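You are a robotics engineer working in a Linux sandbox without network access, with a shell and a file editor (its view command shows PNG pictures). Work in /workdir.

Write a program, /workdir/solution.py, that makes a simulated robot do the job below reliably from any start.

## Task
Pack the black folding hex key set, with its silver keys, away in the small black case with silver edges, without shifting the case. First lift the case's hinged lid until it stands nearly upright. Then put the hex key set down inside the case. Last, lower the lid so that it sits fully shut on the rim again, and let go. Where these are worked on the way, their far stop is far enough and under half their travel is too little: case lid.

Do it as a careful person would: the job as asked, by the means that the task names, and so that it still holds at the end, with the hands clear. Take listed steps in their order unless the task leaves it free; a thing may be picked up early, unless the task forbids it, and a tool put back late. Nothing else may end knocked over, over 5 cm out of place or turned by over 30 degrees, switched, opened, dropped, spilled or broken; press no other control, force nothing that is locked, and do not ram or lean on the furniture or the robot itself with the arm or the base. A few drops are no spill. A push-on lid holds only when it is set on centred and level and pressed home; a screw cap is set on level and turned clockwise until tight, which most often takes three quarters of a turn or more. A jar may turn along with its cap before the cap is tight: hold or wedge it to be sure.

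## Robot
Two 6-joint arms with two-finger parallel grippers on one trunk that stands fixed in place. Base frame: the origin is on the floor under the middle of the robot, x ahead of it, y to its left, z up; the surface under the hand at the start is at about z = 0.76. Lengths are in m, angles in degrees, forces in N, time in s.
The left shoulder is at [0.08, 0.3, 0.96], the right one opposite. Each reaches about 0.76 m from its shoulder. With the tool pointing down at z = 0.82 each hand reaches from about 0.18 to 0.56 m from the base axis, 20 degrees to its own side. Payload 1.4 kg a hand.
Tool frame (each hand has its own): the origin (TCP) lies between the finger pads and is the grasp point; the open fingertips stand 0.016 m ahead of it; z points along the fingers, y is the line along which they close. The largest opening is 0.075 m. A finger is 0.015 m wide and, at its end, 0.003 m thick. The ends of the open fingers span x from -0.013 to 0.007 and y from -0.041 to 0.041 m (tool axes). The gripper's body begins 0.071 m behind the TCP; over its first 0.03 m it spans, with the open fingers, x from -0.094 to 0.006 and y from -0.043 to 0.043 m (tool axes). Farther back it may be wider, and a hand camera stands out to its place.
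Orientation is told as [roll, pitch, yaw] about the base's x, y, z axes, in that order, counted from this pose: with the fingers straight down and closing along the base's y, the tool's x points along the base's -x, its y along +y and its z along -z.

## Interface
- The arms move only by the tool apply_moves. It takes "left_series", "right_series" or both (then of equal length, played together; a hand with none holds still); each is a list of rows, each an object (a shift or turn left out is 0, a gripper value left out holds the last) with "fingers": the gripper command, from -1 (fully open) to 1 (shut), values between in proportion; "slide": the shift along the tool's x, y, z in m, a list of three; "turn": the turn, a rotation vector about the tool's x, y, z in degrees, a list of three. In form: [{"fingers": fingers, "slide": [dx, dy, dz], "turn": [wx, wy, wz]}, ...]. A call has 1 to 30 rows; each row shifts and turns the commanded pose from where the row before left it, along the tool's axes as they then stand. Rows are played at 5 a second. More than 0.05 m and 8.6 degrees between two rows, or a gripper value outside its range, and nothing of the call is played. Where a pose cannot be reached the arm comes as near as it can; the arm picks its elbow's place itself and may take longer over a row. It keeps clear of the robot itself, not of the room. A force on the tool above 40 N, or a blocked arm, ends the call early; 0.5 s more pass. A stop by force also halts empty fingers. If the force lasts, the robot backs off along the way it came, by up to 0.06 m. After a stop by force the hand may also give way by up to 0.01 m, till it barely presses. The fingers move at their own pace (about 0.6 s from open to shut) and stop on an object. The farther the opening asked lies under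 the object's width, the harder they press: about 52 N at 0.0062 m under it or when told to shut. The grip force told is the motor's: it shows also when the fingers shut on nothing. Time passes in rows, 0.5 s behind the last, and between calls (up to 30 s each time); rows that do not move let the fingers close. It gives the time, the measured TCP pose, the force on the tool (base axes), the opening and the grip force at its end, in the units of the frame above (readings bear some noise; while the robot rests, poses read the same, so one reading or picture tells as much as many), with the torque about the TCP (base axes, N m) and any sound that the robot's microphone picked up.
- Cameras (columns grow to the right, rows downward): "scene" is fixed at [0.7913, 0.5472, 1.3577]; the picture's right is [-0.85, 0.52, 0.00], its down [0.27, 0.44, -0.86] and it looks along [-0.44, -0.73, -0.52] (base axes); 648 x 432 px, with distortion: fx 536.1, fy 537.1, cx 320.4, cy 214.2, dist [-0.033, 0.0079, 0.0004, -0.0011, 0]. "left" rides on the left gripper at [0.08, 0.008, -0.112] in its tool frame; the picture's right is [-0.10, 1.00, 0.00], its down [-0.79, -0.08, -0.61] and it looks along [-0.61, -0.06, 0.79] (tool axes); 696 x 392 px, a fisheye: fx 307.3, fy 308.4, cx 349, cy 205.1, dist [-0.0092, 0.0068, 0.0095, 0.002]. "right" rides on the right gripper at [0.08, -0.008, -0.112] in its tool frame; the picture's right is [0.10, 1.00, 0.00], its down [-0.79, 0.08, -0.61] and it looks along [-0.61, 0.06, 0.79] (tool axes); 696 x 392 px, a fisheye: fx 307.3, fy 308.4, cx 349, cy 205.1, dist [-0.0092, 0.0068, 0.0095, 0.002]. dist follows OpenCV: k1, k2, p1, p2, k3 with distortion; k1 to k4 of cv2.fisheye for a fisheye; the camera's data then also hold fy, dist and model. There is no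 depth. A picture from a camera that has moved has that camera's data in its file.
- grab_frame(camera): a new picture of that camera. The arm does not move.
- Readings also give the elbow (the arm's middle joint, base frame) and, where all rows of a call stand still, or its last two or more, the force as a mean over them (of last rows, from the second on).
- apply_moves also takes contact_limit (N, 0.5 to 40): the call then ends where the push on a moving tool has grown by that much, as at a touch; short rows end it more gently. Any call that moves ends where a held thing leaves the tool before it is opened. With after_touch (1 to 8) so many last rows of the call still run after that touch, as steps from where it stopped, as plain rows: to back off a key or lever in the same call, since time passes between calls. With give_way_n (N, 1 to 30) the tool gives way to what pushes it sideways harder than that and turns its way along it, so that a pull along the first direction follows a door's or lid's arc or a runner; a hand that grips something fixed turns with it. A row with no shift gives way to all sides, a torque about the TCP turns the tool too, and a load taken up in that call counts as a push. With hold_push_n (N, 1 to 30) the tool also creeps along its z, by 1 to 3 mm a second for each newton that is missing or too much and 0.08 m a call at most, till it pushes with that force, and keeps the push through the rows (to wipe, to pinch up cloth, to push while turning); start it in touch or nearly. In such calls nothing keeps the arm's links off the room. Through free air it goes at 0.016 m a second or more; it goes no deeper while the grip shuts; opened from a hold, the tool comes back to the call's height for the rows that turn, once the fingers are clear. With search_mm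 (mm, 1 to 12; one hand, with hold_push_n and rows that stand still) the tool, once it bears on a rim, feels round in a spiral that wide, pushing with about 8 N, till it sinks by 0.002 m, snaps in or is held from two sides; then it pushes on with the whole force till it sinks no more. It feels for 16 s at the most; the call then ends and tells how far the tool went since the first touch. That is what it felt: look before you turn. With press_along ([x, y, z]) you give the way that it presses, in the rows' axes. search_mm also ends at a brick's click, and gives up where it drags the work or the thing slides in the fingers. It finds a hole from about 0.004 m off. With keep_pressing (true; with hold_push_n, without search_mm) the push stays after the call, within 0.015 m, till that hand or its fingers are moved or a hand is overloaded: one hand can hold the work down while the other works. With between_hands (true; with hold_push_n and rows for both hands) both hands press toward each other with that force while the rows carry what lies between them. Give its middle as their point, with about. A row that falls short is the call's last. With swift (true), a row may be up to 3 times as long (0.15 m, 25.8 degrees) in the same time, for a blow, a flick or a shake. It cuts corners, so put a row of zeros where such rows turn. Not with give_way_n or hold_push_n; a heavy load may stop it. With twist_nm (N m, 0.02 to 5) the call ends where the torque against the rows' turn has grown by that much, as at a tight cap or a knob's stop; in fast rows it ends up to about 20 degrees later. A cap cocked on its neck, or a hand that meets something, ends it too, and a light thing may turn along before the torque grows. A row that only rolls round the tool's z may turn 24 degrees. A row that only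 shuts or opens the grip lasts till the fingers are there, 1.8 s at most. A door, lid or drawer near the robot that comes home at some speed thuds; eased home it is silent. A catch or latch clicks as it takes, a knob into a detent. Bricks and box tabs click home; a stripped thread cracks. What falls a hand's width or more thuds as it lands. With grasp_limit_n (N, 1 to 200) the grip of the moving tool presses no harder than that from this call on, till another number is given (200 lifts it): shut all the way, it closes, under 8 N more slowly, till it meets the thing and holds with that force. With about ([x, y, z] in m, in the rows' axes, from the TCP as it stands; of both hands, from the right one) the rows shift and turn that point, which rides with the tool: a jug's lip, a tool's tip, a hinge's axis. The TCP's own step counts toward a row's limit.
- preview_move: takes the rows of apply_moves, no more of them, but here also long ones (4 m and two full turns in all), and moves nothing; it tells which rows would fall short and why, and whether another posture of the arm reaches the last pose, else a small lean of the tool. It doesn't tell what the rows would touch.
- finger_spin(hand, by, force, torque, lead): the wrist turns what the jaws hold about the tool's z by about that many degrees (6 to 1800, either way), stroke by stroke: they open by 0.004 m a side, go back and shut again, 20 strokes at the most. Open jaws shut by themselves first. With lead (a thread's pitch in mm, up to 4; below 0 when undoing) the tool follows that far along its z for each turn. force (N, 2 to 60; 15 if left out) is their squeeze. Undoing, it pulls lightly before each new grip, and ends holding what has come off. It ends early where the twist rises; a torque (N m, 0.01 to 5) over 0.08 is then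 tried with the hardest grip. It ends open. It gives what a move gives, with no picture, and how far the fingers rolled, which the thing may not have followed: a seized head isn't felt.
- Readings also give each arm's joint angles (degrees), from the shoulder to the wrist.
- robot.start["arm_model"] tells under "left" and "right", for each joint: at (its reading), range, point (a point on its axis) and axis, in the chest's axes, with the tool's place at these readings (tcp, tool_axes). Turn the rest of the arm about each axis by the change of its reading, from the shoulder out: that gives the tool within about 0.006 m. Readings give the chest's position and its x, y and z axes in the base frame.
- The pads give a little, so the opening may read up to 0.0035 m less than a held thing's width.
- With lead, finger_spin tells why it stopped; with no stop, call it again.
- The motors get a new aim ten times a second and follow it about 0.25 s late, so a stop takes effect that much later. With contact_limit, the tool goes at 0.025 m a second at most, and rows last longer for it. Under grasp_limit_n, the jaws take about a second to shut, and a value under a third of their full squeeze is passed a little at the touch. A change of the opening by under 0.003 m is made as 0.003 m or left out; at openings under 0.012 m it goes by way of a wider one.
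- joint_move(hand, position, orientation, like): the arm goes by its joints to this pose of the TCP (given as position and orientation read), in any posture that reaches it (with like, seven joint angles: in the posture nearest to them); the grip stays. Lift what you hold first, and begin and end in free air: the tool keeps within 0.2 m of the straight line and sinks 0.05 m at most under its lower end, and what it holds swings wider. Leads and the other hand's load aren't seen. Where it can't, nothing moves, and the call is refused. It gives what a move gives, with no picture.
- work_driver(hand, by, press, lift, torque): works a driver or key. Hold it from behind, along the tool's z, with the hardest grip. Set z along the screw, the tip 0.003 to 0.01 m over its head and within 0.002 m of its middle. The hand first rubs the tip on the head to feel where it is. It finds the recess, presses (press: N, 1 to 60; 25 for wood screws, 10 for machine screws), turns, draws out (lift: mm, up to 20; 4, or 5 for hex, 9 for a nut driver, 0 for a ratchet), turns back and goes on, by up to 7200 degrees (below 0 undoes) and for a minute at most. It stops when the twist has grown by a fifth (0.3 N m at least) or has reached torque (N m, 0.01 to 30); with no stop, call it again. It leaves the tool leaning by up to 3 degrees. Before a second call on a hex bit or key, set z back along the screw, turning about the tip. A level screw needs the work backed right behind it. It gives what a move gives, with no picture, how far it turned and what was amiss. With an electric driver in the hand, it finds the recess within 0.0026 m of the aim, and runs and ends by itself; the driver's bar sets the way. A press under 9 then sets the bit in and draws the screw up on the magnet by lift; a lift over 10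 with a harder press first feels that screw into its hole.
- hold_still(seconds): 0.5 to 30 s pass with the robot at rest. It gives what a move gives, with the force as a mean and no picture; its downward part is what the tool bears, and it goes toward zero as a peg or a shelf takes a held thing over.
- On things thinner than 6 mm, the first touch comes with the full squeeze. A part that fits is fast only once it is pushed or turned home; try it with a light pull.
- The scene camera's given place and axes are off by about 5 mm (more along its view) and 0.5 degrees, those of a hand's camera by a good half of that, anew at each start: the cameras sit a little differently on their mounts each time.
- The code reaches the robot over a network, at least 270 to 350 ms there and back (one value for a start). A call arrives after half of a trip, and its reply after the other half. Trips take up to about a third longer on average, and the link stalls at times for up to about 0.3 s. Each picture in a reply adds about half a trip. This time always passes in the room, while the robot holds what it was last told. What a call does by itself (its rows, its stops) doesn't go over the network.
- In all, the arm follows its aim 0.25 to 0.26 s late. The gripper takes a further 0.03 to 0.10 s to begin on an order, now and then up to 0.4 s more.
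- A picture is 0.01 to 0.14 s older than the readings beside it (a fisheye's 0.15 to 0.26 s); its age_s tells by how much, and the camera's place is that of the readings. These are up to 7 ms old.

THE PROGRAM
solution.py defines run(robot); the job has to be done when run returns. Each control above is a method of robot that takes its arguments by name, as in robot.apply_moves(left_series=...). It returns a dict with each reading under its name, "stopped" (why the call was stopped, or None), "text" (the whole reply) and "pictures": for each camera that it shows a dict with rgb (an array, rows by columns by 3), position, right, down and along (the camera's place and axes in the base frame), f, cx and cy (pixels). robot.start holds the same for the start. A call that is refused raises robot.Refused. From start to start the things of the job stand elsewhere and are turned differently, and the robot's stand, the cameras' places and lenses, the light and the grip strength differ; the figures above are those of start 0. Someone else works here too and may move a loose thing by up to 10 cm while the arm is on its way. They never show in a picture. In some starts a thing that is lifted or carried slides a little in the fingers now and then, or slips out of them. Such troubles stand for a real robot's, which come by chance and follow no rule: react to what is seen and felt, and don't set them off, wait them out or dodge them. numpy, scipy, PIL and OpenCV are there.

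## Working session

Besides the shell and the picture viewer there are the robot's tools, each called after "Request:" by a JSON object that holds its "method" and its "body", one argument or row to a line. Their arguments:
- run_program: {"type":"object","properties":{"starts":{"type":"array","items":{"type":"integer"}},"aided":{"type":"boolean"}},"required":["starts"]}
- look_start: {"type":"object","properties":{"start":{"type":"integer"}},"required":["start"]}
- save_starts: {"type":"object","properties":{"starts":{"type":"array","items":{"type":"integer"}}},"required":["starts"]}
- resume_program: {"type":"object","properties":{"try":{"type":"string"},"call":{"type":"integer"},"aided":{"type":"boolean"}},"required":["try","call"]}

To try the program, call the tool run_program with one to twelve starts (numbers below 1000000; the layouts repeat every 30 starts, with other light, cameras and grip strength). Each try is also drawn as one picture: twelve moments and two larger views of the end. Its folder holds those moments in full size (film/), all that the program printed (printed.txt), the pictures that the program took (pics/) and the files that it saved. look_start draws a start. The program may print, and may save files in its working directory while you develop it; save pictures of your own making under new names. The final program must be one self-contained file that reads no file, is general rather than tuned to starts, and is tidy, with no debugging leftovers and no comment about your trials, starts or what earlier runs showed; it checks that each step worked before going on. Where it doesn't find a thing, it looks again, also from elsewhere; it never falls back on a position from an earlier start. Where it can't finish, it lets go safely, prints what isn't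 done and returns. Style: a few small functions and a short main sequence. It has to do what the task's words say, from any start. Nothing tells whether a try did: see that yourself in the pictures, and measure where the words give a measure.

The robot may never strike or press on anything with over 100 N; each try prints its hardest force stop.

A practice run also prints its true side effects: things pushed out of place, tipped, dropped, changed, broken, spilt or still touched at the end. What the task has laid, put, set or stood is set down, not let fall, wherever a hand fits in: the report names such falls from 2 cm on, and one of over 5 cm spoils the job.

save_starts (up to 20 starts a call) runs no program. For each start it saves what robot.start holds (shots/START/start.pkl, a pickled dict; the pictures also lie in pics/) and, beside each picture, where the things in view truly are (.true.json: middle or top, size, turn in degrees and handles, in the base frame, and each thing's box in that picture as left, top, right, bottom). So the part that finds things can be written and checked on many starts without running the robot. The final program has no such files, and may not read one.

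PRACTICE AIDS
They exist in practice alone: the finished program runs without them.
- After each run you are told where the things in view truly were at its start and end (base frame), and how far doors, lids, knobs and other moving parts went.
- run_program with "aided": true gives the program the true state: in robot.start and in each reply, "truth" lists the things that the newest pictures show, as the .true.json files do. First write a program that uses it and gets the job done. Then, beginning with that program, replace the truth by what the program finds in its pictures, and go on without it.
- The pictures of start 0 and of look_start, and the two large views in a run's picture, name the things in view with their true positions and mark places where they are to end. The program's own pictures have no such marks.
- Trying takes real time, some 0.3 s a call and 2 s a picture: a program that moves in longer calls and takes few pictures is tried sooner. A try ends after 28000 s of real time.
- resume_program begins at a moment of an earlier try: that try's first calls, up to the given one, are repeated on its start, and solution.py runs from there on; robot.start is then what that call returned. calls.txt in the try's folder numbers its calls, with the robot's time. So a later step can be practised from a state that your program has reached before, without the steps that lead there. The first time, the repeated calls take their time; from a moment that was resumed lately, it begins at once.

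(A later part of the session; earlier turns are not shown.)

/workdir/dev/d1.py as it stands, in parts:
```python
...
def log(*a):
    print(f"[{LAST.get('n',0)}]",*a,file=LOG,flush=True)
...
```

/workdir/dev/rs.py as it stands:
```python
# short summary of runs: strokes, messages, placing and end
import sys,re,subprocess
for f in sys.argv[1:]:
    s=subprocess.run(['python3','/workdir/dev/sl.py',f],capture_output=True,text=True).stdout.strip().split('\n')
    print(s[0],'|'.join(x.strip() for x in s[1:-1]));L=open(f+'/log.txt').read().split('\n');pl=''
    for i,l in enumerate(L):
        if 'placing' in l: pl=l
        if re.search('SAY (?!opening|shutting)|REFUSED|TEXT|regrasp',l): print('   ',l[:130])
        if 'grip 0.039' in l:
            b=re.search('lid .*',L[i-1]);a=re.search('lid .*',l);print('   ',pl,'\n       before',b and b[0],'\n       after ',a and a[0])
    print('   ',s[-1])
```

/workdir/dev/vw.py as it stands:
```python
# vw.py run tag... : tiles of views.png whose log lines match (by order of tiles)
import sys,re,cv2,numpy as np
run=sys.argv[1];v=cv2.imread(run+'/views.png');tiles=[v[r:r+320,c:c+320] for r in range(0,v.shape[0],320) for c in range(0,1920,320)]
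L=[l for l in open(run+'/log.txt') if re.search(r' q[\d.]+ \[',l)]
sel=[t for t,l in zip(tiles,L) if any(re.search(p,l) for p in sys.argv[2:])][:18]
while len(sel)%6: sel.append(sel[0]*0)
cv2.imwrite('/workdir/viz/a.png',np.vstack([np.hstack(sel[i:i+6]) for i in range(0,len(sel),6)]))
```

Request:
{"method": "run_program", "body": {
  "starts": [85,69,77,88,61,64,70,72],
  "aided": true
}}

```text
start 85: the program ran to its end; ended at 348 s after 172 calls; force stops 0; side effects: none; picture: runs/027_start85/film.png
truly, at the start (base frame, m): case lid middle [0.65, 0.025, 0.861], turned to -0.0 degrees (shut 0.0, open 88.0); folding hex key set middle [0.503, -0.042, 0.77], turned -147.0 degrees; instrument case middle [0.65, 0.025, 0.805], turned 89.0 degrees; mode switch middle [0.526, -0.351, 0.823], slid to 0.0 (shut 0.0, open 0.016); cycle key middle [0.553, -0.321, 0.82], slid to -0.0 (shut 0.0, open 0.003); printed wedge middle [0.383, -0.169, 0.764], turned -135.0 degrees; driver power switch middle [0.556, -0.38, 0.823], slid to 0.0 (shut 0.0, open 0.016); close key middle [0.576, -0.298, 0.82], slid to -0.0 (shut 0.0, open 0.003); steel base plate middle [0.425, -0.456, 0.766], turned -135.0 degrees; claw driver middle [0.573, -0.332, 0.788], turned -135.0 degrees; open key middle [0.6, -0.274, 0.82], slid to -0.0 (shut 0.0, open 0.003); thinnest hex key middle [0.495, -0.057, 0.782], turned to 17.0 degrees (shut 0.0, open 180.0); thin hex key middle [0.496, -0.052, 0.782], turned to 13.0 degrees (shut 0.0, open 180.0); thick hex key middle [0.496, -0.045, 0.781], turned to 9.0 degrees (shut 0.0, open 180.0); thickest hex key middle [0.496, -0.038, 0.779], turned to 3.8 degrees (shut 0.0, open 180.0); wooden test cylinder middle [0.725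, -0.378, 0.815], turned -135.0 degrees
truly, at the end (base frame, m): case lid middle [0.647, 0.024, 0.861], turned to -0.0 degrees (shut 0.0, open 88.0); folding hex key set middle [0.647, 0.038, 0.78], turned -92.0 degrees; instrument case middle [0.647, 0.024, 0.805], turned 88.0 degrees; mode switch middle [0.526, -0.351, 0.823], slid to 0.0 (shut 0.0, open 0.016); printed wedge middle [0.383, -0.169, 0.764], turned -135.0 degrees; cycle key middle [0.553, -0.321, 0.82], slid to -0.0 (shut 0.0, open 0.003); steel base plate middle [0.425, -0.456, 0.766], turned -135.0 degrees; driver power switch middle [0.556, -0.38, 0.823], slid to 0.0 (shut 0.0, open 0.016); close key middle [0.576, -0.298, 0.82], slid to -0.0 (shut 0.0, open 0.003); open key middle [0.6, -0.274, 0.82], slid to -0.0 (shut 0.0, open 0.003); claw driver middle [0.573, -0.332, 0.788], turned -135.0 degrees; plain carton middle [0.484, -0.694, 1.02], turned -107.0 degrees
truly, parts that move: case lid turns from 0 (shut) to 88 (open) degrees: -0 at the start, -0 to 86.7 on the way, -0 at the end; mode switch slides from 0 (shut) to 16 (open) mm: 0 at the start, 0 to 0 on the way, 0 at the end; cycle key slides from 0 (shut) to 3 (open) mm: -0 at the start, -0 to -0 on the way, -0 at the end; driver power switch slides from 0 (shut) to 16 (open) mm: 0 at the start, 0 to 0 on the way, 0 at the end; close key slides from 0 (shut) to 3 (open) mm: -0 at the start, -0 to -0 on the way, -0 at the end; open key slides from 0 (shut) to 3 (open) mm: -0 at the start, -0 to -0 on the way, -0 at the end; thinnest hex key turns from 0 (shut) to 180 (open) degrees: 17 at the start, 16.9 to 17 on the way, 16.9 at the end; thin hex key turns from 0 (shut) to 180 (open) degrees: 13 at the start, 12.8 to 13 on the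 way, 12.8 at the end

start 69: the program ran to its end; ended at 517 s after 255 calls; force stops 0; side effects: none; picture: runs/027_start69/film.png
truly, at the start (base frame, m): case lid middle [0.611, -0.161, 0.861], turned to -0.0 degrees (shut 0.0, open 88.0); folding hex key set middle [0.663, 0.037, 0.77], turned -45.0 degrees; instrument case middle [0.611, -0.161, 0.805], turned 67.0 degrees; mode switch middle [0.491, -0.386, 0.823], slid to 0.0 (shut 0.0, open 0.016); cycle key middle [0.518, -0.356, 0.82], slid to -0.0 (shut 0.0, open 0.003); close key middle [0.541, -0.333, 0.82], slid to -0.0 (shut 0.0, open 0.003); printed wedge middle [0.347, -0.204, 0.764], turned -135.0 degrees; open key middle [0.564, -0.31, 0.82], slid to -0.0 (shut 0.0, open 0.003); driver power switch middle [0.52, -0.416, 0.823], slid to 0.0 (shut 0.0, open 0.016); claw driver middle [0.537, -0.368, 0.788], turned -135.0 degrees; steel base plate middle [0.39, -0.491, 0.766], turned -135.0 degrees; wooden test cylinder middle [0.689, -0.414, 0.815], turned -135.0 degrees; flat mailer middle [0.474, -0.647, 0.781], turned -107.0 degrees; socket middle [0.708, 0.1, 0.774], turned -135.0 degrees; driver mains cord middle [0.737, -0.487, 0.917]; thickest hex key middle [0.661, 0.029, 0.779], turned to 3.8 degrees (shut 0.0, open 180.0)
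truly, at the end (base frame, m): case lid middle [0.605, -0.161, 0.861], turned to -0.0 degrees (shut 0.0, open 88.0); folding hex key set middle [0.595, -0.148, 0.775], turned 66.0 degrees; instrument case middle [0.605, -0.161, 0.805], turned 65.0 degrees; mode switch middle [0.491, -0.386, 0.823], slid to 0.0 (shut 0.0, open 0.016); printed wedge middle [0.347, -0.204, 0.764], turned -135.0 degrees; cycle key middle [0.518, -0.356, 0.82], slid to -0.0 (shut 0.0, open 0.003); close key middle [0.541, -0.333, 0.82], slid to -0.0 (shut 0.0, open 0.003); driver power switch middle [0.52, -0.416, 0.823], slid to 0.0 (shut 0.0, open 0.016); open key middle [0.564, -0.31, 0.82], slid to -0.0 (shut 0.0, open 0.003); steel base plate middle [0.39, -0.491, 0.766], turned -135.0 degrees; claw driver middle [0.537, -0.368, 0.788], turned -135.0 degrees
truly, parts that move: case lid turns from 0 (shut) to 88 (open) degrees: -0 at the start, -0 to 88 on the way, -0 at the end; mode switch slides from 0 (shut) to 16 (open) mm: 0 at the start, 0 to 0 on the way, 0 at the end; cycle key slides from 0 (shut) to 3 (open) mm: -0 at the start, -0 to -0 on the way, -0 at the end; close key slides from 0 (shut) to 3 (open) mm: -0 at the start, -0 to -0 on the way, -0 at the end; open key slides from 0 (shut) to 3 (open) mm: -0 at the start, -0 to -0 on the way, -0 at the end; driver power switch slides from 0 (shut) to 16 (open) mm: 0 at the start, 0 to 0 on the way, 0 at the end; thickest hex key turns from 0 (shut) to 180 (open) degrees: 3.8 at the start, 0 to 3.8 on the way, -0 at the end; thick hex key turns from 0 (shut) to 180 (open) degrees: 9 at the start, 5.4 to 9 on the way, 5.4 at the end

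start 77: the program ran to its end; ended at 375 s after 189 calls; force stops 0; side effects: none; picture: runs/027_start77/film.png
truly, at the start (base frame, m): case lid middle [0.706, 0.033, 0.861], turned to -0.0 degrees (shut 0.0, open 88.0); folding hex key set middle [0.602, 0.121, 0.77], turned -87.0 degrees; instrument case middle [0.706, 0.033, 0.805], turned -102.0 degrees; cycle key middle [0.518, -0.356, 0.82], slid to -0.0 (shut 0.0, open 0.003); close key middle [0.541, -0.333, 0.82], slid to -0.0 (shut 0.0, open 0.003); printed wedge middle [0.347, -0.204, 0.764], turned -135.0 degrees; open key middle [0.564, -0.31, 0.82], slid to -0.0 (shut 0.0, open 0.003); driver power switch middle [0.52, -0.416, 0.823], slid to 0.0 (shut 0.0, open 0.016); claw driver middle [0.537, -0.368, 0.788], turned -135.0 degrees; steel base plate middle [0.39, -0.491, 0.766], turned -135.0 degrees; thickest hex key middle [0.595, 0.117, 0.779], turned to 3.8 degrees (shut 0.0, open 180.0); thick hex key middle [0.601, 0.113, 0.781], turned to 9.0 degrees (shut 0.0, open 180.0); thin hex key middle [0.607, 0.11, 0.782], turned to 13.0 degrees (shut 0.0, open 180.0); thinnest hex key middle [0.611, 0.107, 0.782], turned to 17.0 degrees (shut 0.0, open 180.0); wooden test cylinder middle [0.689, -0.414, 0.815], turned -135.0 degrees; flat mailer middle [0.474, -0.647, 0.781], turned -107.0 degrees
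truly, at the end (base frame, m): case lid middle [0.705, 0.034, 0.861], turned to -0.0 degrees (shut 0.0, open 88.0); instrument case middle [0.705, 0.033, 0.805], turned -103.0 degrees; printed wedge middle [0.347, -0.204, 0.764], turned -135.0 degrees; mode switch middle [0.491, -0.386, 0.823], slid to 0.0 (shut 0.0, open 0.016); cycle key middle [0.518, -0.356, 0.82], slid to -0.0 (shut 0.0, open 0.003); close key middle [0.541, -0.333, 0.82], slid to -0.0 (shut 0.0, open 0.003); driver power switch middle [0.52, -0.416, 0.823], slid to 0.0 (shut 0.0, open 0.016); open key middle [0.564, -0.31, 0.82], slid to -0.0 (shut 0.0, open 0.003); steel base plate middle [0.39, -0.491, 0.766], turned -135.0 degrees; claw driver middle [0.537, -0.368, 0.788], turned -135.0 degrees
truly, parts that move: case lid turns from 0 (shut) to 88 (open) degrees: -0 at the start, -0 to 88 on the way, -0 at the end; cycle key slides from 0 (shut) to 3 (open) mm: -0 at the start, -0 to -0 on the way, -0 at the end; close key slides from 0 (shut) to 3 (open) mm: -0 at the start, -0 to -0 on the way, -0 at the end; open key slides from 0 (shut) to 3 (open) mm: -0 at the start, -0 to -0 on the way, -0 at the end; driver power switch slides from 0 (shut) to 16 (open) mm: 0 at the start, 0 to 0 on the way, 0 at the end; thickest hex key turns from 0 (shut) to 180 (open) degrees: 3.8 at the start, -0 to 3.8 on the way, -0 at the end; thick hex key turns from 0 (shut) to 180 (open) degrees: 9 at the start, 6.5 to 9 on the way, 6.5 at the end; thin hex key turns from 0 (shut) to 180 (open) degrees: 13 at the start, 12.2 to 13 on the way, 12.2 at the end

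start 88: the program ran to its end; ended at 400 s after 207 calls; force stops 0; side effects: hex set on the floor; hex set was dropped, not set down; picture: runs/027_start88/film.png
truly, at the start (base frame, m): case lid middle [0.677, 0.029, 0.861], turned to -0.0 degrees (shut 0.0, open 88.0); folding hex key set middle [0.718, 0.211, 0.77], turned -73.0 degrees; instrument case middle [0.677, 0.029, 0.805], turned 39.0 degrees; mode switch middle [0.491, -0.386, 0.823], slid to 0.0 (shut 0.0, open 0.016); cycle key middle [0.518, -0.356, 0.82], slid to -0.0 (shut 0.0, open 0.003); close key middle [0.541, -0.333, 0.82], slid to -0.0 (shut 0.0, open 0.003); printed wedge middle [0.347, -0.204, 0.764], turned -135.0 degrees; open key middle [0.564, -0.31, 0.82], slid to -0.0 (shut 0.0, open 0.003); driver power switch middle [0.52, -0.416, 0.823], slid to 0.0 (shut 0.0, open 0.016); claw driver middle [0.537, -0.368, 0.788], turned -135.0 degrees; steel base plate middle [0.39, -0.491, 0.766], turned -135.0 degrees; wooden test cylinder middle [0.689, -0.414, 0.815], turned -135.0 degrees; thickest hex key middle [0.713, 0.205, 0.779], turned to 3.8 degrees (shut 0.0, open 180.0); thick hex key middle [0.72, 0.203, 0.781], turned to 9.0 degrees (shut 0.0, open 180.0); thin hex key middle [0.726, 0.201, 0.782], turned to 13.0 degrees (shut 0.0, open 180.0); thinnest hex key middle [0.731, 0.199, 0.782], turned to 17.0 degrees (shut 0.0, open 180.0)
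truly, at the end (base frame, m): case lid middle [0.64, 0.063, 0.888], turned to 87.9 degrees (shut 0.0, open 88.0); instrument case middle [0.67, 0.026, 0.805], turned 38.0 degrees; printed wedge middle [0.347, -0.204, 0.764], turned -135.0 degrees; mode switch middle [0.491, -0.386, 0.823], slid to 0.0 (shut 0.0, open 0.016); cycle key middle [0.518, -0.356, 0.82], slid to -0.0 (shut 0.0, open 0.003); close key middle [0.541, -0.333, 0.82], slid to -0.0 (shut 0.0, open 0.003); driver power switch middle [0.52, -0.416, 0.823], slid to 0.0 (shut 0.0, open 0.016); open key middle [0.564, -0.31, 0.82], slid to -0.0 (shut 0.0, open 0.003); steel base plate middle [0.39, -0.491, 0.766], turned -135.0 degrees; claw driver middle [0.537, -0.368, 0.788], turned -135.0 degrees
truly, parts that move: case lid turns from 0 (shut) to 88 (open) degrees: -0 at the start, -0 to 87.9 on the way, 87.9 at the end; mode switch slides from 0 (shut) to 16 (open) mm: 0 at the start, 0 to 0 on the way, 0 at the end; cycle key slides from 0 (shut) to 3 (open) mm: -0 at the start, -0 to -0 on the way, -0 at the end; close key slides from 0 (shut) to 3 (open) mm: -0 at the start, -0 to -0 on the way, -0 at the end; open key slides from 0 (shut) to 3 (open) mm: -0 at the start, -0 to -0 on the way, -0 at the end; driver power switch slides from 0 (shut) to 16 (open) mm: 0 at the start, 0 to 0 on the way, 0 at the end; thickest hex key turns from 0 (shut) to 180 (open) degrees: 3.8 at the start, 0 to 3.8 on the way, -0 at the end; thick hex key turns from 0 (shut) to 180 (open) degrees: 9 at the start, 8.8 to 9 on the way, 8.8 at the end
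not done: putting the hex key set in, shutting the lid

start 61: the program ran to its end; ended at 332 s after 176 calls; force stops 0; side effects: none; picture: runs/027_start61/film.png
truly, at the start (base frame, m): case lid middle [0.375, -0.174, 0.861], turned to -0.0 degrees (shut 0.0, open 88.0); folding hex key set middle [0.46, -0.081, 0.77], turned -125.0 degrees; instrument case middle [0.375, -0.174, 0.805], turned 135.0 degrees; mode switch middle [0.42, -0.315, 0.823], slid to 0.0 (shut 0.0, open 0.016); cycle key middle [0.447, -0.286, 0.82], slid to -0.0 (shut 0.0, open 0.003); driver power switch middle [0.45, -0.345, 0.823], slid to 0.0 (shut 0.0, open 0.016); close key middle [0.47, -0.262, 0.82], slid to -0.0 (shut 0.0, open 0.003); claw driver middle [0.467, -0.297, 0.788], turned -135.0 degrees; open key middle [0.494, -0.239, 0.82], slid to -0.0 (shut 0.0, open 0.003); steel base plate middle [0.319, -0.421, 0.766], turned -135.0 degrees; thinnest hex key middle [0.459, -0.098, 0.782], turned to 17.0 degrees (shut 0.0, open 180.0); wooden test cylinder middle [0.619, -0.343, 0.815], turned -135.0 degrees; thin hex key middle [0.457, -0.093, 0.782], turned to 13.0 degrees (shut 0.0, open 180.0); printed wedge middle [0.276, -0.134, 0.764], turned -135.0 degrees; thick hex key middle [0.455, -0.087, 0.781], turned to 9.0 degrees (shut 0.0, open 180.0); thickest hex key middle [0.452, -0.08, 0.779], turned to 3.8 degrees (shut 0.0, open 180.0)
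truly, at the end (base frame, m): case lid middle [0.374, -0.174, 0.861], turned to -0.0 degrees (shut 0.0, open 88.0); folding hex key set middle [0.377, -0.191, 0.775], turned 134.0 degrees; instrument case middle [0.373, -0.174, 0.805], turned 135.0 degrees; mode switch middle [0.42, -0.315, 0.823], slid to 0.0 (shut 0.0, open 0.016); cycle key middle [0.447, -0.286, 0.82], slid to -0.0 (shut 0.0, open 0.003); driver power switch middle [0.45, -0.345, 0.823], slid to 0.0 (shut 0.0, open 0.016); close key middle [0.47, -0.262, 0.82], slid to -0.0 (shut 0.0, open 0.003); thinnest hex key middle [0.36, -0.187, 0.787], turned to 16.8 degrees (shut 0.0, open 180.0); thin hex key middle [0.366, -0.186, 0.787], turned to 12.6 degrees (shut 0.0, open 180.0); thick hex key middle [0.372, -0.185, 0.785], turned to 7.6 degrees (shut 0.0, open 180.0); thickest hex key middle [0.379, -0.184, 0.782], turned to -0.0 degrees (shut 0.0, open 180.0); open key middle [0.494, -0.239, 0.82], slid to -0.0 (shut 0.0, open 0.003); steel base plate middle [0.319, -0.421, 0.766], turned -135.0 degrees; claw driver middle [0.467, -0.297, 0.788], turned -135.0 degrees; printed wedge middle [0.276, -0.134, 0.764], turned -135.0 degrees; plain carton middle [0.378, -0.658, 1.02], turned -107.0 degrees
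truly, parts that move: case lid turns from 0 (shut) to 88 (open) degrees: -0 at the start, -0 to 88 on the way, -0 at the end; mode switch slides from 0 (shut) to 16 (open) mm: 0 at the start, 0 to 0 on the way, 0 at the end; cycle key slides from 0 (shut) to 3 (open) mm: -0 at the start, -0 to -0 on the way, -0 at the end; driver power switch slides from 0 (shut) to 16 (open) mm: 0 at the start, 0 to 0 on the way, 0 at the end; close key slides from 0 (shut) to 3 (open) mm: -0 at the start, -0 to -0 on the way, -0 at the end; open key slides from 0 (shut) to 3 (open) mm: -0 at the start, -0 to -0 on the way, -0 at the end; thinnest hex key turns from 0 (shut) to 180 (open) degrees: 17 at the start, 16.8 to 17 on the way, 16.8 at the end; thin hex key turns from 0 (shut) to 180 (open) degrees: 13 at the start, 12.6 to 13 on the way, 12.6 at the end

start 64: the program ran to its end; ended at 380 s after 193 calls; force stops 0; side effects: none; picture: runs/027_start64/film.png
truly, at the start (base frame, m): case lid middle [0.608, -0.055, 0.861], turned to -0.0 degrees (shut 0.0, open 88.0); folding hex key set middle [0.611, 0.184, 0.77], turned 64.0 degrees; instrument case middle [0.608, -0.055, 0.805], turned -127.0 degrees; mode switch middle [0.455, -0.351, 0.823], slid to 0.0 (shut 0.0, open 0.016); cycle key middle [0.482, -0.321, 0.82], slid to -0.0 (shut 0.0, open 0.003); close key middle [0.506, -0.298, 0.82], slid to -0.0 (shut 0.0, open 0.003); claw driver middle [0.502, -0.332, 0.788], turned -135.0 degrees; open key middle [0.529, -0.274, 0.82], slid to -0.0 (shut 0.0, open 0.003); printed wedge middle [0.312, -0.169, 0.764], turned -135.0 degrees; steel base plate middle [0.354, -0.456, 0.766], turned -135.0 degrees; thinnest hex key middle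 [0.609, 0.201, 0.782], turned to 17.0 degrees (shut 0.0, open 180.0); thin hex key middle [0.612, 0.196, 0.782], turned to 13.0 degrees (shut 0.0, open 180.0); thick hex key middle [0.615, 0.19, 0.781], turned to 9.0 degrees (shut 0.0, open 180.0); wooden test cylinder middle [0.654, -0.378, 0.815], turned -135.0 degrees; thickest hex key middle [0.619, 0.184, 0.779], turned to 3.8 degrees (shut 0.0, open 180.0); flat mailer middle [0.439, -0.612, 0.781], turned -107.0 degrees
truly, at the end (base frame, m): case lid middle [0.609, -0.057, 0.861], turned to -0.0 degrees (shut 0.0, open 88.0); folding hex key set middle [0.613, -0.06, 0.775], turned -123.0 degrees; instrument case middle [0.609, -0.057, 0.805], turned -126.0 degrees; mode switch middle [0.455, -0.351, 0.823], slid to 0.0 (shut 0.0, open 0.016); cycle key middle [0.482, -0.321, 0.82], slid to -0.0 (shut 0.0, open 0.003); driver power switch middle [0.485, -0.38, 0.823], slid to 0.0 (shut 0.0, open 0.016); close key middle [0.506, -0.298, 0.82], slid to -0.0 (shut 0.0, open 0.003); printed wedge middle [0.312, -0.169, 0.764], turned -135.0 degrees; open key middle [0.529, -0.274, 0.82], slid to -0.0 (shut 0.0, open 0.003); claw driver middle [0.502, -0.332, 0.788], turned -135.0 degrees; steel base plate middle [0.354, -0.456, 0.766], turned -135.0 degrees; plain carton middle [0.413, -0.694, 1.02], turned -107.0 degrees; wooden test cylinder middle [0.654, -0.378, 0.815], turned -135.0 degrees; supply carton middle [0.423, -0.689, 0.894], turned -107.0 degrees; flat mailer middle [0.439, -0.612, 0.781], turned -107.0 degrees
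truly, parts that move: case lid turns from 0 (shut) to 88 (open) degrees: -0 at the start, -0 to 88 on the way, -0 at the end; mode switch slides from 0 (shut) to 16 (open) mm: 0 at the start, 0 to 0 on the way, 0 at the end; cycle key slides from 0 (shut) to 3 (open) mm: -0 at the start, -0 to -0 on the way, -0 at the end; close key slides from 0 (shut) to 3 (open) mm: -0 at the start, -0 to -0 on the way, -0 at the end; open key slides from 0 (shut) to 3 (open) mm: -0 at the start, -0 to -0 on the way, -0 at the end; thinnest hex key turns from 0 (shut) to 180 (open) degrees: 17 at the start, 16.8 to 17 on the way, 16.8 at the end; thin hex key turns from 0 (shut) to 180 (open) degrees: 13 at the start, 12.4 to 13 on the way, 12.4 at the end; thick hex key turns from 0 (shut) to 180 (open) degrees: 9 at the start, 6.7 to 9 on the way, 6.7 at the end

start 70: the program ran to its end; ended at 383 s after 186 calls; force stops 0; side effects: none; picture: runs/027_start70/film.png
truly, at the start (base frame, m): case lid middle [0.606, -0.124, 0.861], turned to -0.0 degrees (shut 0.0, open 88.0); folding hex key set middle [0.474, -0.072, 0.77], turned -57.0 degrees; instrument case middle [0.606, -0.124, 0.805], turned 71.0 degrees; mode switch middle [0.491, -0.386, 0.823], slid to 0.0 (shut 0.0, open 0.016); cycle key middle [0.518, -0.356, 0.82], slid to -0.0 (shut 0.0, open 0.003); close key middle [0.541, -0.333, 0.82], slid to -0.0 (shut 0.0, open 0.003); printed wedge middle [0.347, -0.204, 0.764], turned -135.0 degrees; open key middle [0.564, -0.31, 0.82], slid to -0.0 (shut 0.0, open 0.003); driver power switch middle [0.52, -0.416, 0.823], slid to 0.0 (shut 0.0, open 0.016); claw driver middle [0.537, -0.368, 0.788], turned -135.0 degrees; steel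 base plate middle [0.39, -0.491, 0.766], turned -135.0 degrees; thickest hex key middle [0.47, -0.079, 0.779], turned to 3.8 degrees (shut 0.0, open 180.0); thick hex key middle [0.477, -0.079, 0.781], turned to 9.0 degrees (shut 0.0, open 180.0); thin hex key middle [0.484, -0.079, 0.782], turned to 13.0 degrees (shut 0.0, open 180.0); thinnest hex key middle [0.489, -0.08, 0.782], turned to 17.0 degrees (shut 0.0, open 180.0); wooden test cylinder middle [0.689, -0.414, 0.815], turned -135.0 degrees
truly, at the end (base frame, m): case lid middle [0.568, -0.173, 0.861], turned to -0.0 degrees (shut 0.0, open 88.0); folding hex key set middle [0.565, -0.177, 0.775], turned 71.0 degrees; instrument case middle [0.567, -0.173, 0.805], turned 68.0 degrees; mode switch middle [0.491, -0.386, 0.823], slid to 0.0 (shut 0.0, open 0.016); printed wedge middle [0.347, -0.204, 0.764], turned -135.0 degrees; cycle key middle [0.518, -0.356, 0.82], slid to -0.0 (shut 0.0, open 0.003); close key middle [0.541, -0.333, 0.82], slid to -0.0 (shut 0.0, open 0.003); driver power switch middle [0.52, -0.416, 0.823], slid to 0.0 (shut 0.0, open 0.016); open key middle [0.564, -0.31, 0.82], slid to -0.0 (shut 0.0, open 0.003); steel base plate middle [0.39, -0.491, 0.766], turned -135.0 degrees; claw driver middle [0.537, -0.368, 0.788], turned -135.0 degrees; thick hex key middle [0.568, -0.17, 0.785], turned to 7.2 degrees (shut 0.0, open 180.0); thickest hex key middle [0.573, -0.176, 0.782], turned to -0.0 degrees (shut 0.0, open 180.0)
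truly, parts that move: case lid turns from 0 (shut) to 88 (open) degrees: -0 at the start, -0 to 88 on the way, -0 at the end; mode switch slides from 0 (shut) to 16 (open) mm: 0 at the start, 0 to 0 on the way, 0 at the end; cycle key slides from 0 (shut) to 3 (open) mm: -0 at the start, -0 to -0 on the way, -0 at the end; close key slides from 0 (shut) to 3 (open) mm: -0 at the start, -0 to -0 on the way, -0 at the end; open key slides from 0 (shut) to 3 (open) mm: -0 at the start, -0 to -0 on the way, -0 at the end; driver power switch slides from 0 (shut) to 16 (open) mm: 0 at the start, 0 to 0 on the way, 0 at the end; thickest hex key turns from 0 (shut) to 180 (open) degrees: 3.8 at the start, 0 to 3.8 on the way, -0 at the end; thick hex key turns from 0 (shut) to 180 (open) degrees: 9 at the start, 7.2 to 9 on the way, 7.2 at the end

start 72: the program ran to its end; ended at 398 s after 207 calls; force stops 0; side effects: none; picture: runs/027_start72/film.png
truly, at the start (base frame, m): case lid middle [0.392, -0.253, 0.861], turned to -0.0 degrees (shut 0.0, open 88.0); folding hex key set middle [0.381, -0.124, 0.77], turned -163.0 degrees; instrument case middle [0.392, -0.253, 0.805], turned -135.0 degrees; mode switch middle [0.42, -0.386, 0.823], slid to 0.0 (shut 0.0, open 0.016); printed wedge middle [0.276, -0.204, 0.764], turned -135.0 degrees; cycle key middle [0.447, -0.356, 0.82], slid to -0.0 (shut 0.0, open 0.003); close key middle [0.47, -0.333, 0.82], slid to -0.0 (shut 0.0, open 0.003); driver power switch middle [0.45, -0.416, 0.823], slid to 0.0 (shut 0.0, open 0.016); claw driver middle [0.467, -0.368, 0.788], turned -135.0 degrees; open key middle [0.494, -0.31, 0.82], slid to -0.0 (shut 0.0, open 0.003); thinnest hex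 key middle [0.37, -0.137, 0.782], turned to 17.0 degrees (shut 0.0, open 180.0); thin hex key middle [0.372, -0.131, 0.782], turned to 13.0 degrees (shut 0.0, open 180.0); thick hex key middle [0.374, -0.125, 0.781], turned to 9.0 degrees (shut 0.0, open 180.0); thickest hex key middle [0.375, -0.118, 0.779], turned to 3.8 degrees (shut 0.0, open 180.0); steel base plate middle [0.319, -0.491, 0.766], turned -135.0 degrees; wooden test cylinder middle [0.619, -0.414, 0.815], turned -135.0 degrees
truly, at the end (base frame, m): case lid middle [0.376, -0.266, 0.861], turned to -0.0 degrees (shut 0.0, open 88.0); folding hex key set middle [0.378, -0.268, 0.775], turned 48.0 degrees; instrument case middle [0.376, -0.267, 0.805], turned -125.0 degrees; mode switch middle [0.42, -0.386, 0.823], slid to 0.0 (shut 0.0, open 0.016); cycle key middle [0.447, -0.356, 0.82], slid to -0.0 (shut 0.0, open 0.003); close key middle [0.47, -0.333, 0.82], slid to -0.0 (shut 0.0, open 0.003); driver power switch middle [0.45, -0.416, 0.823], slid to 0.0 (shut 0.0, open 0.016); thickest hex key middle [0.375, -0.26, 0.768], turned to 0.8 degrees (shut 0.0, open 180.0); thick hex key middle [0.382, -0.263, 0.768], turned to 1.5 degrees (shut 0.0, open 180.0); thin hex key middle [0.388, -0.264, 0.768], turned to 2.8 degrees (shut 0.0, open 180.0); thinnest hex key middle [0.393, -0.265, 0.768], turned to 2.7 degrees (shut 0.0, open 180.0); open key middle [0.494, -0.31, 0.82], slid to -0.0 (shut 0.0, open 0.003); printed wedge middle [0.276, -0.204, 0.764], turned -135.0 degrees; claw driver middle [0.467, -0.368, 0.788], turned -135.0 degrees; steel base plate middle [0.319, -0.491, 0.766], turned -135.0 degrees; wooden test cylinder middle [0.619, -0.414, 0.815], turned -135.0 degrees
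truly, parts that move: case lid turns from 0 (shut) to 88 (open) degrees: -0 at the start, -0 to 88 on the way, -0 at the end; mode switch slides from 0 (shut) to 16 (open) mm: 0 at the start, 0 to 0 on the way, 0 at the end; cycle key slides from 0 (shut) to 3 (open) mm: -0 at the start, -0 to -0 on the way, -0 at the end; close key slides from 0 (shut) to 3 (open) mm: -0 at the start, -0 to -0 on the way, -0 at the end; driver power switch slides from 0 (shut) to 16 (open) mm: 0 at the start, 0 to 0 on the way, 0 at the end; open key slides from 0 (shut) to 3 (open) mm: -0 at the start, -0 to -0 on the way, -0 at the end; thinnest hex key turns from 0 (shut) to 180 (open) degrees: 17 at the start, 2.6 to 17 on the way, 2.7 at the end; thin hex key turns from 0 (shut) to 180 (open) degrees: 13 at the start, 2.7 to 13 on the way, 2.8 at the end
```

```bash
cd /workdir; python3 dev/rs.py runs/027_start* | cut -c1-600
```

```text
== runs/027_start61 5 pinch r p-23 s0.0 g47 -0->47 d[1. 1.] y0 z0|35 lift l p-1 s0.1 g86 47->88 d[0. 0.] y0 z0|134 push r p58 s0.0 g-3 88->-0 d[0. 0.] y0 z2
    [67] SAY putting the hex key set in: the hex key set stands the other way round
    [80] SAY putting the hex key set in: the hex key set was not clearly seen from close by
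    [126] placing [179.5 -40.4 -12.3 1.0 3.3] low 15 mid [1.0 3.3 54.6] 
       before lid 88 case [1.4 1.4 0.0] y0 hex [-2.8 5.7 53.0] y0 t44 
       after  lid 88 case [1.4 1.4 0.0] y0 hex [-14.8 10.6 15.0] y0 t0
    [176] end lid -0 case [1.4 1.4 0.0] y0 hex [-14.8 9.2 15.0] y-1 t0
== runs/027_start64 5 pinch l p60 s0.0 g47 -0->45 d[0. 1.] y0 z0|35 lift l p8 s0.1 g86 45->87 d[0. 0.] y0 z0|151 push r p14 s0.4 g-3 88->-0 d[ 1. -1.] y1 z0
    [65] regrasp 9.5 left [-11.6 -33.6 0.1 -10.9 -200.2 -360.8 -74.7]
    [140] placing [4.4 50.0 15.0 16.9 5.5] low 4 mid [16.9 5.5 47.7] 
       before lid 87 case [0.2 1.4 0.0] y0 hex [14.2 9.4 49.0] y5 t51 
       after  lid 88 case [0.4 2.8 0.0] y0 hex [-0.0 5.0 15.0] y4 t0
    [193] end lid -0 case [1.0 2.0 0.0] y1 hex [0.1 5.0 15.0] y3 t0
== runs/027_start69 5 draw r p-43 s0.4 g86 -0->72 d[-2.  6.] y-2 z1 [the held thing left the tool]|37 lift r p17 s-0.1 g86 72->72 d[0. 0.] y0 z0 [the case was not clearly seen from close]|54 lift r p18 s0.1 g86 72->88 d[0. 0.] y0 z0|214 push r p37 s-0.0 g-3 88->-0 d[0. 0.] y0 z0
    [84] regrasp 12.1 left [-34.6 -37.0 0.7 3.0 -209.8 -161.7 -86.2]
    [106] SAY putting the hex key set in: stopped in row 5 (left hand): the held thing left the tool; the commanded pose is now the me
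    [110] regrasp 11.7 left [-35.0 -38.2 0.8 5.1 -221.7 -163.8 -74.1]
    [174] SAY putting the hex key set in: the case was not clearly seen from close by
    [202] placing [-5.8 -50.0 8.7 -16.6 -1.5] low 16 mid [-16.6 -1.5 58.4] 
       before lid 88 case [-2.3 5.5 0.0] y-2 hex [-14.7 0.9 56.0] y-6 t55 
       after  lid 88 case [-2.3 5.5 0.0] y-2 hex [7.6 14.6 15.0] y1 t0
    [255] end lid -0 case [-2.3 5.5 0.0] y-2 hex [7.6 14.6 15.0] y1 t0
== runs/027_start70 9 draw r p-42 s0.5 g86 -0->-0 d[-57.  14.] y1 z0 [the case was not clearly seen from close]|18 draw r p-46 s0.4 g86 -0->74 d[-1.  4.] y-2 z1 [the held thing left the tool]|51 lift r p13 s0.3 g86 74->88 d[-0.  1.] y0 z0|142 push r p46 s0.0 g-3 88->-0 d[0. 0.] y0 z0
    [131] placing [4.3 -8.2 4.4 -5.6 0.0] low 50 mid [-5.6 0.0 66.9] 
       before lid 88 case [-58.4 19.0 0.0] y-1 hex [-5.4 0.2 69.0] y5 t9 
       after  lid 88 case [-58.4 19.0 0.0] y-1 hex [-4.4 0.5 16.0] y3 t1
    [186] end lid -0 case [-59.0 20.9 0.0] y-3 hex [-4.5 0.4 15.0] y3 t0
== runs/027_start72 5 pinch l p51 s-0.0 g47 -0->47 d[0. 1.] y0 z0|40 lift l p11 s0.2 g86 47->88 d[0. 0.] y0 z0|164 push r p54 s0.1 g-3 88->-0 d[-1. -1.] y0 z0
    [94] SAY putting the hex key set in: stopped (right hand): the held thing left the tool; the commanded pose is now the measured on
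    [109] SAY putting the hex key set in: the hex key set was not clearly seen from close by
    [156] placing [9.2 49.9 -74.5 10.6 0.5] low 10 mid [10.6 0.5 56.4] 
       before lid 88 case [21.9 -0.7 0.0] y10 hex [4.9 3.4 60.0] y-174 t142 
       after  lid 88 case [21.9 -0.7 0.0] y10 hex [-0.3 2.2 15.0] y173 t179
    [207] end lid -0 case [21.2 -1.4 0.0] y10 hex [-0.3 2.2 15.0] y173 t179
== runs/027_start77 5 pinch l p60 s-0.0 g47 -0->30 d[-1. -0.] y-1 z0 [the held thing left the tool]|29 lift l p1 s0.0 g86 30->88 d[0. 0.] y0 z0|125 pinch l p70 s-0.0 g33 88->26 d[ 0. -1.] y0 z0|159 push l p43 s0.1 g-3 26->-0 d[0. 0.] y0 z0
    [109] placing [10.8 -44.6 31.6 -7.5 0.9] low 24 mid [-7.5 0.9 68.1] 
       before lid 88 case [-1.0 -0.2 0.0] y-1 hex [-5.2 9.1 70.0] y11 t48 
       after  lid 88 case [0.0 0.0 0.0] y-1 hex [6.4 7.6 15.0] y-7 t0
    [189] end lid -0 case [0.2 -1.0 0.0] y-1 hex [6.4 7.6 15.0] y-8 t0
== runs/027_start85 8 draw r p-63 s0.2 g86 -0->80 d[-0.  3.] y-2 z0 [the held thing left the tool]|42 draw r p-80 s0.0 g86 80->83 d[-1.  1.] y1 z0|134 push r p43 s-0.0 g-3 87->-0 d[-1.  0.] y-1 z0
    [71] regrasp 33.6 right [-4.2 35.6 -1.0 -1.3 -35.9 -177.4 -90.5]
    [121] placing [178.4 42.9 0.3 -14.8 -8.2] low 85 mid [-14.8 -8.2 123.1] 
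       before lid 86 case [-1.1 4.0 0.0] y-1 hex [-15.7 -9.6 138.0] y-178 t45 
       after  lid 86 case [-0.1 3.0 0.0] y0 hex [14.0 0.2 20.0] y179 t90
    [172] end lid -0 case [-1.1 3.0 0.0] y-1 hex [14.0 0.5 20.0] y-180 t90
== runs/027_start88 5 draw l p-63 s0.2 g86 -0->65 d[-7.  2.] y-1 z0 [the held thing left the tool] [the held thing left the tool]|37 lift r p-7 s-0.1 g86 71->88 d[0. 0.] y0 z0
    [61] regrasp 53.9 left [-35.0 -45.7 0.6 20.0 -246.3 -400.0 -6.6]
    [82] SAY putting the hex key set in: the fingers missed the hex key set
    [87] regrasp 31.9 left [-32.1 -44.6 0.7 20.0 -250.0 -400.0 -46.7]
    [126] SAY putting the hex key set in: the hex key set was not found
    [128] regrasp 25.8 left [-29.3 -44.1 0.6 20.0 -250.0 -396.0 -15.8]
    [166] SAY putting the hex key set in: the hex key set was not found
    [168] regrasp 31.4 left [-34.5 -44.9 0.3 20.0 -250.0 -399.7 -46.8]
    [206] SAY putting the hex key set in: the hex key set was not found
    [207] SAY not done: putting the hex key set in, shutting the lid
    [207] end lid 88 case [-7.3 2.1 0.0] y-1 hex [-85.4 428.4 -745.0] y118 t90
```

```bash
cd /workdir; cat > dev/lg.sh <<'E'
#!/bin/bash
# lg.sh run from to [keep case]
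if [ -z "$4" ]; then F='s/lid [0-9-]* case \[[^]]*\] y[0-9-]*//'; else F='s/ hex \[.*//'; fi
grep -v "search" $1/log.txt | awk -F'[][]' -v a=$2 -v b=$3 '$2>=a && $2<=b' | sed "$F" | cut -c1-${W:-150}
E
chmod +x dev/lg.sh; dev/lg.sh runs/027_start88 59 84; python3 dev/vw.py runs/027_start88 '^\[(6[2-9]|7\d|8[0-2])\] . '; echo; grep -v search runs/027_start72/log.txt | awk -F'[][]' '$2>=84 && $2<=125' | cut -c1-170
```

```text
[59] r case 12 q0.80 [-0.3 4.3 1.5 -0.1 -0.1 0.7 0.3 32.0] a87.0  hex [151.7 116.2 10.0] y-111 t0
[59] pickplan left 69.2 [-28.8 -42.6 0.7 19.9 0.5 -36.9 -9.6 -8.9 -8.4]
[61] regrasp 53.9 left [-35.0 -45.7 0.6 20.0 -246.3 -400.0 -6.6]
[62] l grip 0.075 {} -> 0.0749  hex [151.7 116.2 10.0] y-111 t0
[63] l travel [-2.0 55.0 31.0 49.0 -18.0 62.0] [0.3 -0.4 0.1 -0.2 0.1 -0.3] 
[65] l hex  12 q0.77 [-11.1 -15.0 -2.2 -1.1 -0.9 -0.5 -0.3 0.0] a0.0  hex [151.7 116.2 10.0] y-111 t0
[65] pickplan left 55.0 [-35.0 -45.5 0.4 20.0 -3.7 -33.6 -5.9 -6.9 6.2]
[66] l grip 0.05 {} -> 0.0499  hex [151.7 116.2 10.0] y-111 t0
[69] l travel [1.0 73.0 17.0 42.0 -37.0 71.0] [-0.2 -1.0 1.1 -0.6 0.4 -0.0] 
[71] l hex  3 q0.80 [0.0 3.6 -0.9 0.1 -0.2 -0.2 0.1 0.0] a0.0  hex [151.7 116.2 10.0] y-111 t0
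[73]   move [-3.9 -1.8 -14.9] 49.9 [12.6 0.0 -1.8]  hex [151.7 116.2 10.0] y-111 t0
[75] l hex  3 q0.72 [-0.5 -1.3 0.5 -0.2 0.0 0.1 -0.2 0.0] a0.0  hex [151.7 116.2 10.0] y-111 t0
[77]   move [-1.7 -0.1 -5.2] 49.9 [-12.0 -0.9 0.7]  hex [151.7 116.2 10.0] y-111 t0
[79] l hex  3 q0.77 [-0.5 -0.5 -0.2 0.1 -0.1 -0.0 0.1 0.0] a0.0  hex [151.7 116.2 10.0] y-111 t0
[81]   move [2.4 2.3 0.7] 49.9 [-15.9 -2.3 1.4]  hex [151.7 116.2 10.0] y-111 t0
[82] l grip 0 {} -> 0.0029  hex [172.1 106.6 16.0] y-109 t22
[82] SAY putting the hex key set in: the fingers missed the hex key set
[83]   move [-2.6 0.7 1.0] 2.9 [-11.8 0.2 -3.3]  hex [165.8 111.6 59.0] y-109 t20
[83] pickplan left 43.7 [-22.1 -45.6 0.4 20.0 -0.9 -39.0 -6.8 -9.7 -7.6]

[84]   move [-0.8 -1.1 0.5] 50.0 [6.1 3.4 -1.8] lid 88 case [0.0 1.4 0.0] y0 hex [-83.4 -100.4 10.0] y-28 t0
[86] r hex  3 q0.65 [0.4 -0.2 -0.1 -0.0 0.0 -0.1 -0.0 0.0] a0.0 lid 88 case [0.0 1.4 0.0] y0 hex [-83.4 -100.4 10.0] y-28 t0
[87]   move [-0.4 0.8 -0.9] 50.0 [0.0 -0.5 1.2] lid 88 case [0.0 1.4 0.0] y0 hex [-83.4 -100.4 10.0] y-28 t0
[88] r grip 0 {} -> 0.0304 lid 88 case [0.0 1.4 0.0] y0 hex [-82.7 -99.7 11.0] y-28 t1
[90]   move [1.3 -0.0 -1.6] 30.4 [-2.1 0.0 -3.2] lid 88 case [0.0 1.4 0.0] y0 hex [-83.4 -97.6 63.0] y-28 t1
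[93] r load q0.72 [-0.3 -0.2 -0.6 0.8 1.0 0.2]  lid 88 case [0.0 1.4 0.0] y0 hex [-83.4 -97.6 64.0] y-27 t2
[93] placing [1.7 40.6 13.6 3.7 3.3] low 12 mid [3.7 3.3 51.8]
[94] STOP stopped (right hand): the held thing left the tool; the commanded pose is now the measured one
[94] SAY putting the hex key set in: stopped (right hand): the held thing left the tool; the commanded pose is now the measured one
[97] pickplan right 6.0 [-32.6 -9.1 -0.1 -0.5 3.0 29.5 104.3 6.8 3.8]
[98] r grip 0.075 {} -> 0.0749 lid 88 case [0.7 2.1 0.0] y0 hex [-102.5 -55.9 11.0] y-147 t177
[99] r travel [28.0 33.0 69.0 62.0 2.0 -37.0] [-0.1 -0.7 0.8 -0.6 -0.4 0.4] 
[101] r hex  12 q0.64 [-0.8 -9.8 -0.1 1.8 0.1 0.1 0.4 0.0] a-90.0 lid 88 case [0.7 2.1 0.0] y0 hex [-102.5 -55.9 11.0] y-147 t177
[101] pickplan right 6.0 [-29.6 -14.8 -0.2 -4.3 2.2 48.4 -79.0 10.3 -1.7]
[102] r grip 0.05 {} -> 0.05 lid 88 case [0.7 2.1 0.0] y0 hex [-102.5 -55.9 11.0] y-147 t177
[103] r travel [33.0 54.0 49.0 75.0 -7.0 -42.0] [-0.1 -0.3 0.1 0.1 0.4 0.2] 
[105] r hex  3 q0.47 [0.8 2.0 0.2 -0.1 0.1 0.0 -0.1 0.0] a-90.0 lid 88 case [0.7 2.1 0.0] y0 hex [-102.5 -55.9 11.0] y-147 t177
[107]   move [2.5 1.3 1.1] 50.0 [-0.3 -0.4 -2.3] lid 88 case [0.7 2.1 0.0] y0 hex [-102.5 -55.9 11.0] y-147 t177
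[109] r hex  3 q0.41 [9.7 -1.4 0.3 0.0 -0.4 1.0 0.3 0.0] a-90.0 lid 88 case [0.7 2.1 0.0] y0 hex [-102.5 -55.9 11.0] y-147 t177
[109] SAY putting the hex key set in: the hex key set was not clearly seen from close by
[110]   move [-1.6 -0.8 0.5] 50.0 [-0.2 0.4 -1.1] lid 88 case [0.7 2.1 0.0] y0 hex [-102.5 -55.9 11.0] y-147 t177
[110] pickplan right 7.9 [-31.8 -4.6 -0.1 4.4 -4.4 31.1 -76.6 1.6 -3.1]
[111] r grip 0.075 {} -> 0.0749 lid 88 case [0.7 2.1 0.0] y0 hex [-102.5 -55.9 11.0] y-147 t177
[112] r travel [28.0 31.0 72.0 60.0 2.0 -42.0] [0.2 0.5 -0.3 0.1 -0.4 0.2] 
[114] r hex  12 q0.64 [-0.8 -3.7 -0.0 0.3 -0.0 0.0 0.1 0.0] a-90.0 lid 88 case [0.7 2.1 0.0] y0 hex [-102.5 -55.9 11.0] y-147 t177
[114] pickplan right 4.7 [-30.0 -27.6 -0.5 3.2 7.4 50.0 -77.5 9.6 -0.2]
[115] r grip 0.05 {} -> 0.05 lid 88 case [0.7 2.1 0.0] y0 hex [-102.5 -55.9 11.0] y-147 t177
[116] r travel [37.0 61.0 41.0 82.0 -19.0 -34.0] [-0.0 -0.5 1.0 -0.8 0.4 -0.3] 
[118] r hex  3 q0.56 [0.1 5.0 0.2 0.1 0.4 0.2 0.1 0.0] a-90.0 lid 88 case [0.7 2.1 0.0] y0 hex [-102.5 -55.9 11.0] y-147 t177
[119]   move [0.7 0.1 -0.7] 50.0 [-4.8 -4.5 2.1] lid 88 case [0.7 2.1 0.0] y0 hex [-102.5 -55.9 11.0] y-147 t177
[121] r hex  3 q0.54 [-0.6 1.2 0.1 0.0 0.2 -0.0 0.0 0.0] a-90.0 lid 88 case [0.7 2.1 0.0] y0 hex [-102.5 -55.9 11.0] y-147 t177
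[123]   move [2.2 1.7 3.9] 50.0 [4.9 3.9 -2.1] lid 88 case [0.7 2.1 0.0] y0 hex [-102.5 -55.9 11.0] y-147 t177
[125] r hex  3 q0.52 [0.3 0.2 0.0 0.0 0.0 0.0 0.0 0.0] a-90.0 lid 88 case [0.7 2.1 0.0] y0 hex [-102.5 -55.9 11.0] y-147 t177
```

View /workdir/viz/a.png

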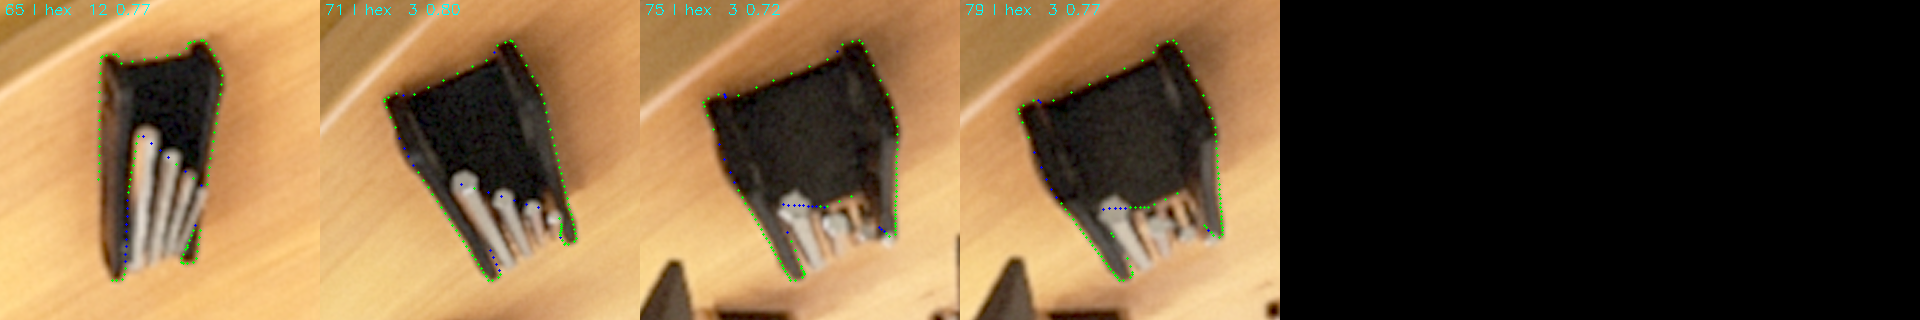

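```bash
cd /workdir; grep search runs/027_start72/log.txt | sed -n 3,7p; grep -v search runs/027_start72/log.txt | awk -F'[][]' '$2>=126 && $2<=157' | cut -c1-170;  python3 dev/vw.py runs/027_start72 '^\[(10\d|11\d|12\d|13\d|14\d|15\d)\] . (hex|load)'
```

```text
[97] search hex key set 0 q0.59 [414.1 -146.8 760.0 439.7 0.0 0.0 -0.0 0.0]
[97] search hex key set 90 q0.72 [415.6 -145.7 760.0 255.2 0.0 0.0 -0.0 90.0]
[97] search hex key set -90 q0.68 [415.3 -145.7 760.0 435.8 -0.0 0.0 0.0 -90.0]
[97] search hex key set 180 q0.71 [412.1 -145.1 760.0 436.4 -0.0 0.0 0.0 180.0]
[164] search hex key set 0 q0.00 [280.2 -202.1 760.0 457.9 -0.0 -0.1 0.0 0.0]
[127]   move [0.4 -0.2 0.6] 50.0 [-2.5 -1.7 -0.9] lid 88 case [0.7 2.1 0.0] y0 hex [-102.5 -55.9 11.0] y-147 t177
[128] r grip 0 {} -> 0.0304 lid 88 case [2.1 2.1 0.0] y0 hex [-103.9 -60.1 12.0] y-147 t177
[130]   move [1.5 3.7 -4.9] 30.4 [6.5 6.4 -2.8] lid 88 case [2.1 2.1 0.0] y0 hex [-100.4 -60.8 53.0] y-147 t177
[133] r load q0.38 [0.5 0.9 -4.5 -1.0 -13.8 1.5]  lid 88 case [2.1 2.1 0.0] y0 hex [-100.4 -60.8 53.0] y-147 t177
[133] placing [6.0 49.8 -77.2 8.9 -1.5] low 10 mid [8.9 -1.5 56.0]
[134] r travel [24.0 -4.0 89.0 67.0 10.0 -7.0] [0.1 0.8 -0.3 0.4 -0.3 -0.4] OUT 0
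[136] r case 12 q0.75 [-23.5 -2.6 -0.5 6.3 -2.3 -0.0 1.5 3.1] a89.2 lid 88 case [21.9 -0.7 0.0] y10 hex [-26.0 -126.8 213.0] y154 t138
[138] r load q0.27 [3.8 0.7 -3.4 0.0 10.0 0.5]  lid 88 case [21.9 -0.7 0.0] y10 hex [-26.0 -126.8 213.0] y154 t138
[138] placing [5.6 44.7 -79.9 6.7 1.4] low 4 mid [6.7 1.4 48.4]
[139] r travel [15.0 12.0 80.0 66.0 -5.0 -36.0] [0.1 -0.1 0.5 -0.2 0.3 0.3] OUT 0
[141]   move [-1.8 0.4 -0.6] 30.4 [-2.6 -0.3 -4.8] lid 88 case [21.9 -0.7 0.0] y10 hex [2.8 -0.5 180.0] y-178 t149
[143] r case 3 q0.70 [3.6 -1.0 -1.7 0.5 0.2 0.2 0.8 -1.2] a87.9 lid 88 case [21.9 -0.7 0.0] y10 hex [2.8 -0.5 180.0] y-178 t149
[145] r load q0.42 [0.0 -0.0 0.4 -0.1 -0.4 -0.0]  lid 88 case [21.9 -0.7 0.0] y10 hex [2.0 -1.1 180.0] y-178 t149
[145] placing [5.8 44.1 -79.7 7.6 1.6] low 4 mid [7.6 1.6 48.2]
[147]   move [0.0 -0.1 -0.4] 30.4 [3.2 1.2 -1.0] lid 88 case [21.9 -0.7 0.0] y10 hex [1.6 4.8 159.0] y-176 t150
[149] r case 3 q0.86 [0.1 -0.9 -0.8 0.1 0.5 -0.3 -0.0 -0.4] a87.6 lid 88 case [21.9 -0.7 0.0] y10 hex [1.6 4.8 159.0] y-176 t150
[151] r load q0.40 [-0.1 0.0 0.1 -0.1 0.0 -0.0]  lid 88 case [21.9 -0.7 0.0] y10 hex [1.6 4.8 159.0] y-176 t150
[151] placing [6.5 46.6 -78.3 9.5 1.8] low 4 mid [9.5 1.8 49.2]
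[152]   move [0.2 -0.7 0.9] 30.4 [2.7 2.1 0.4] lid 88 case [21.9 -0.7 0.0] y10 hex [2.9 4.5 148.0] y-176 t147
[154] r case 3 q0.78 [-0.7 -0.9 0.5 -0.1 0.1 0.1 -0.1 -0.4] a87.1 lid 88 case [21.9 -0.7 0.0] y10 hex [2.9 4.5 148.0] y-176 t147
[156] r load q0.40 [-0.0 0.0 0.1 -0.0 -0.1 -0.0]  lid 88 case [21.9 -0.7 0.0] y10 hex [2.9 4.5 148.0] y-176 t147
[156] placing [9.2 49.9 -74.5 10.6 0.5] low 10 mid [10.6 0.5 56.4]
[157]   move [-0.2 0.1 -0.6] 30.4 [4.4 2.2 1.5] lid 88 case [21.9 -0.7 0.0] y10 hex [5.5 2.6 149.0] y-174 t143
```

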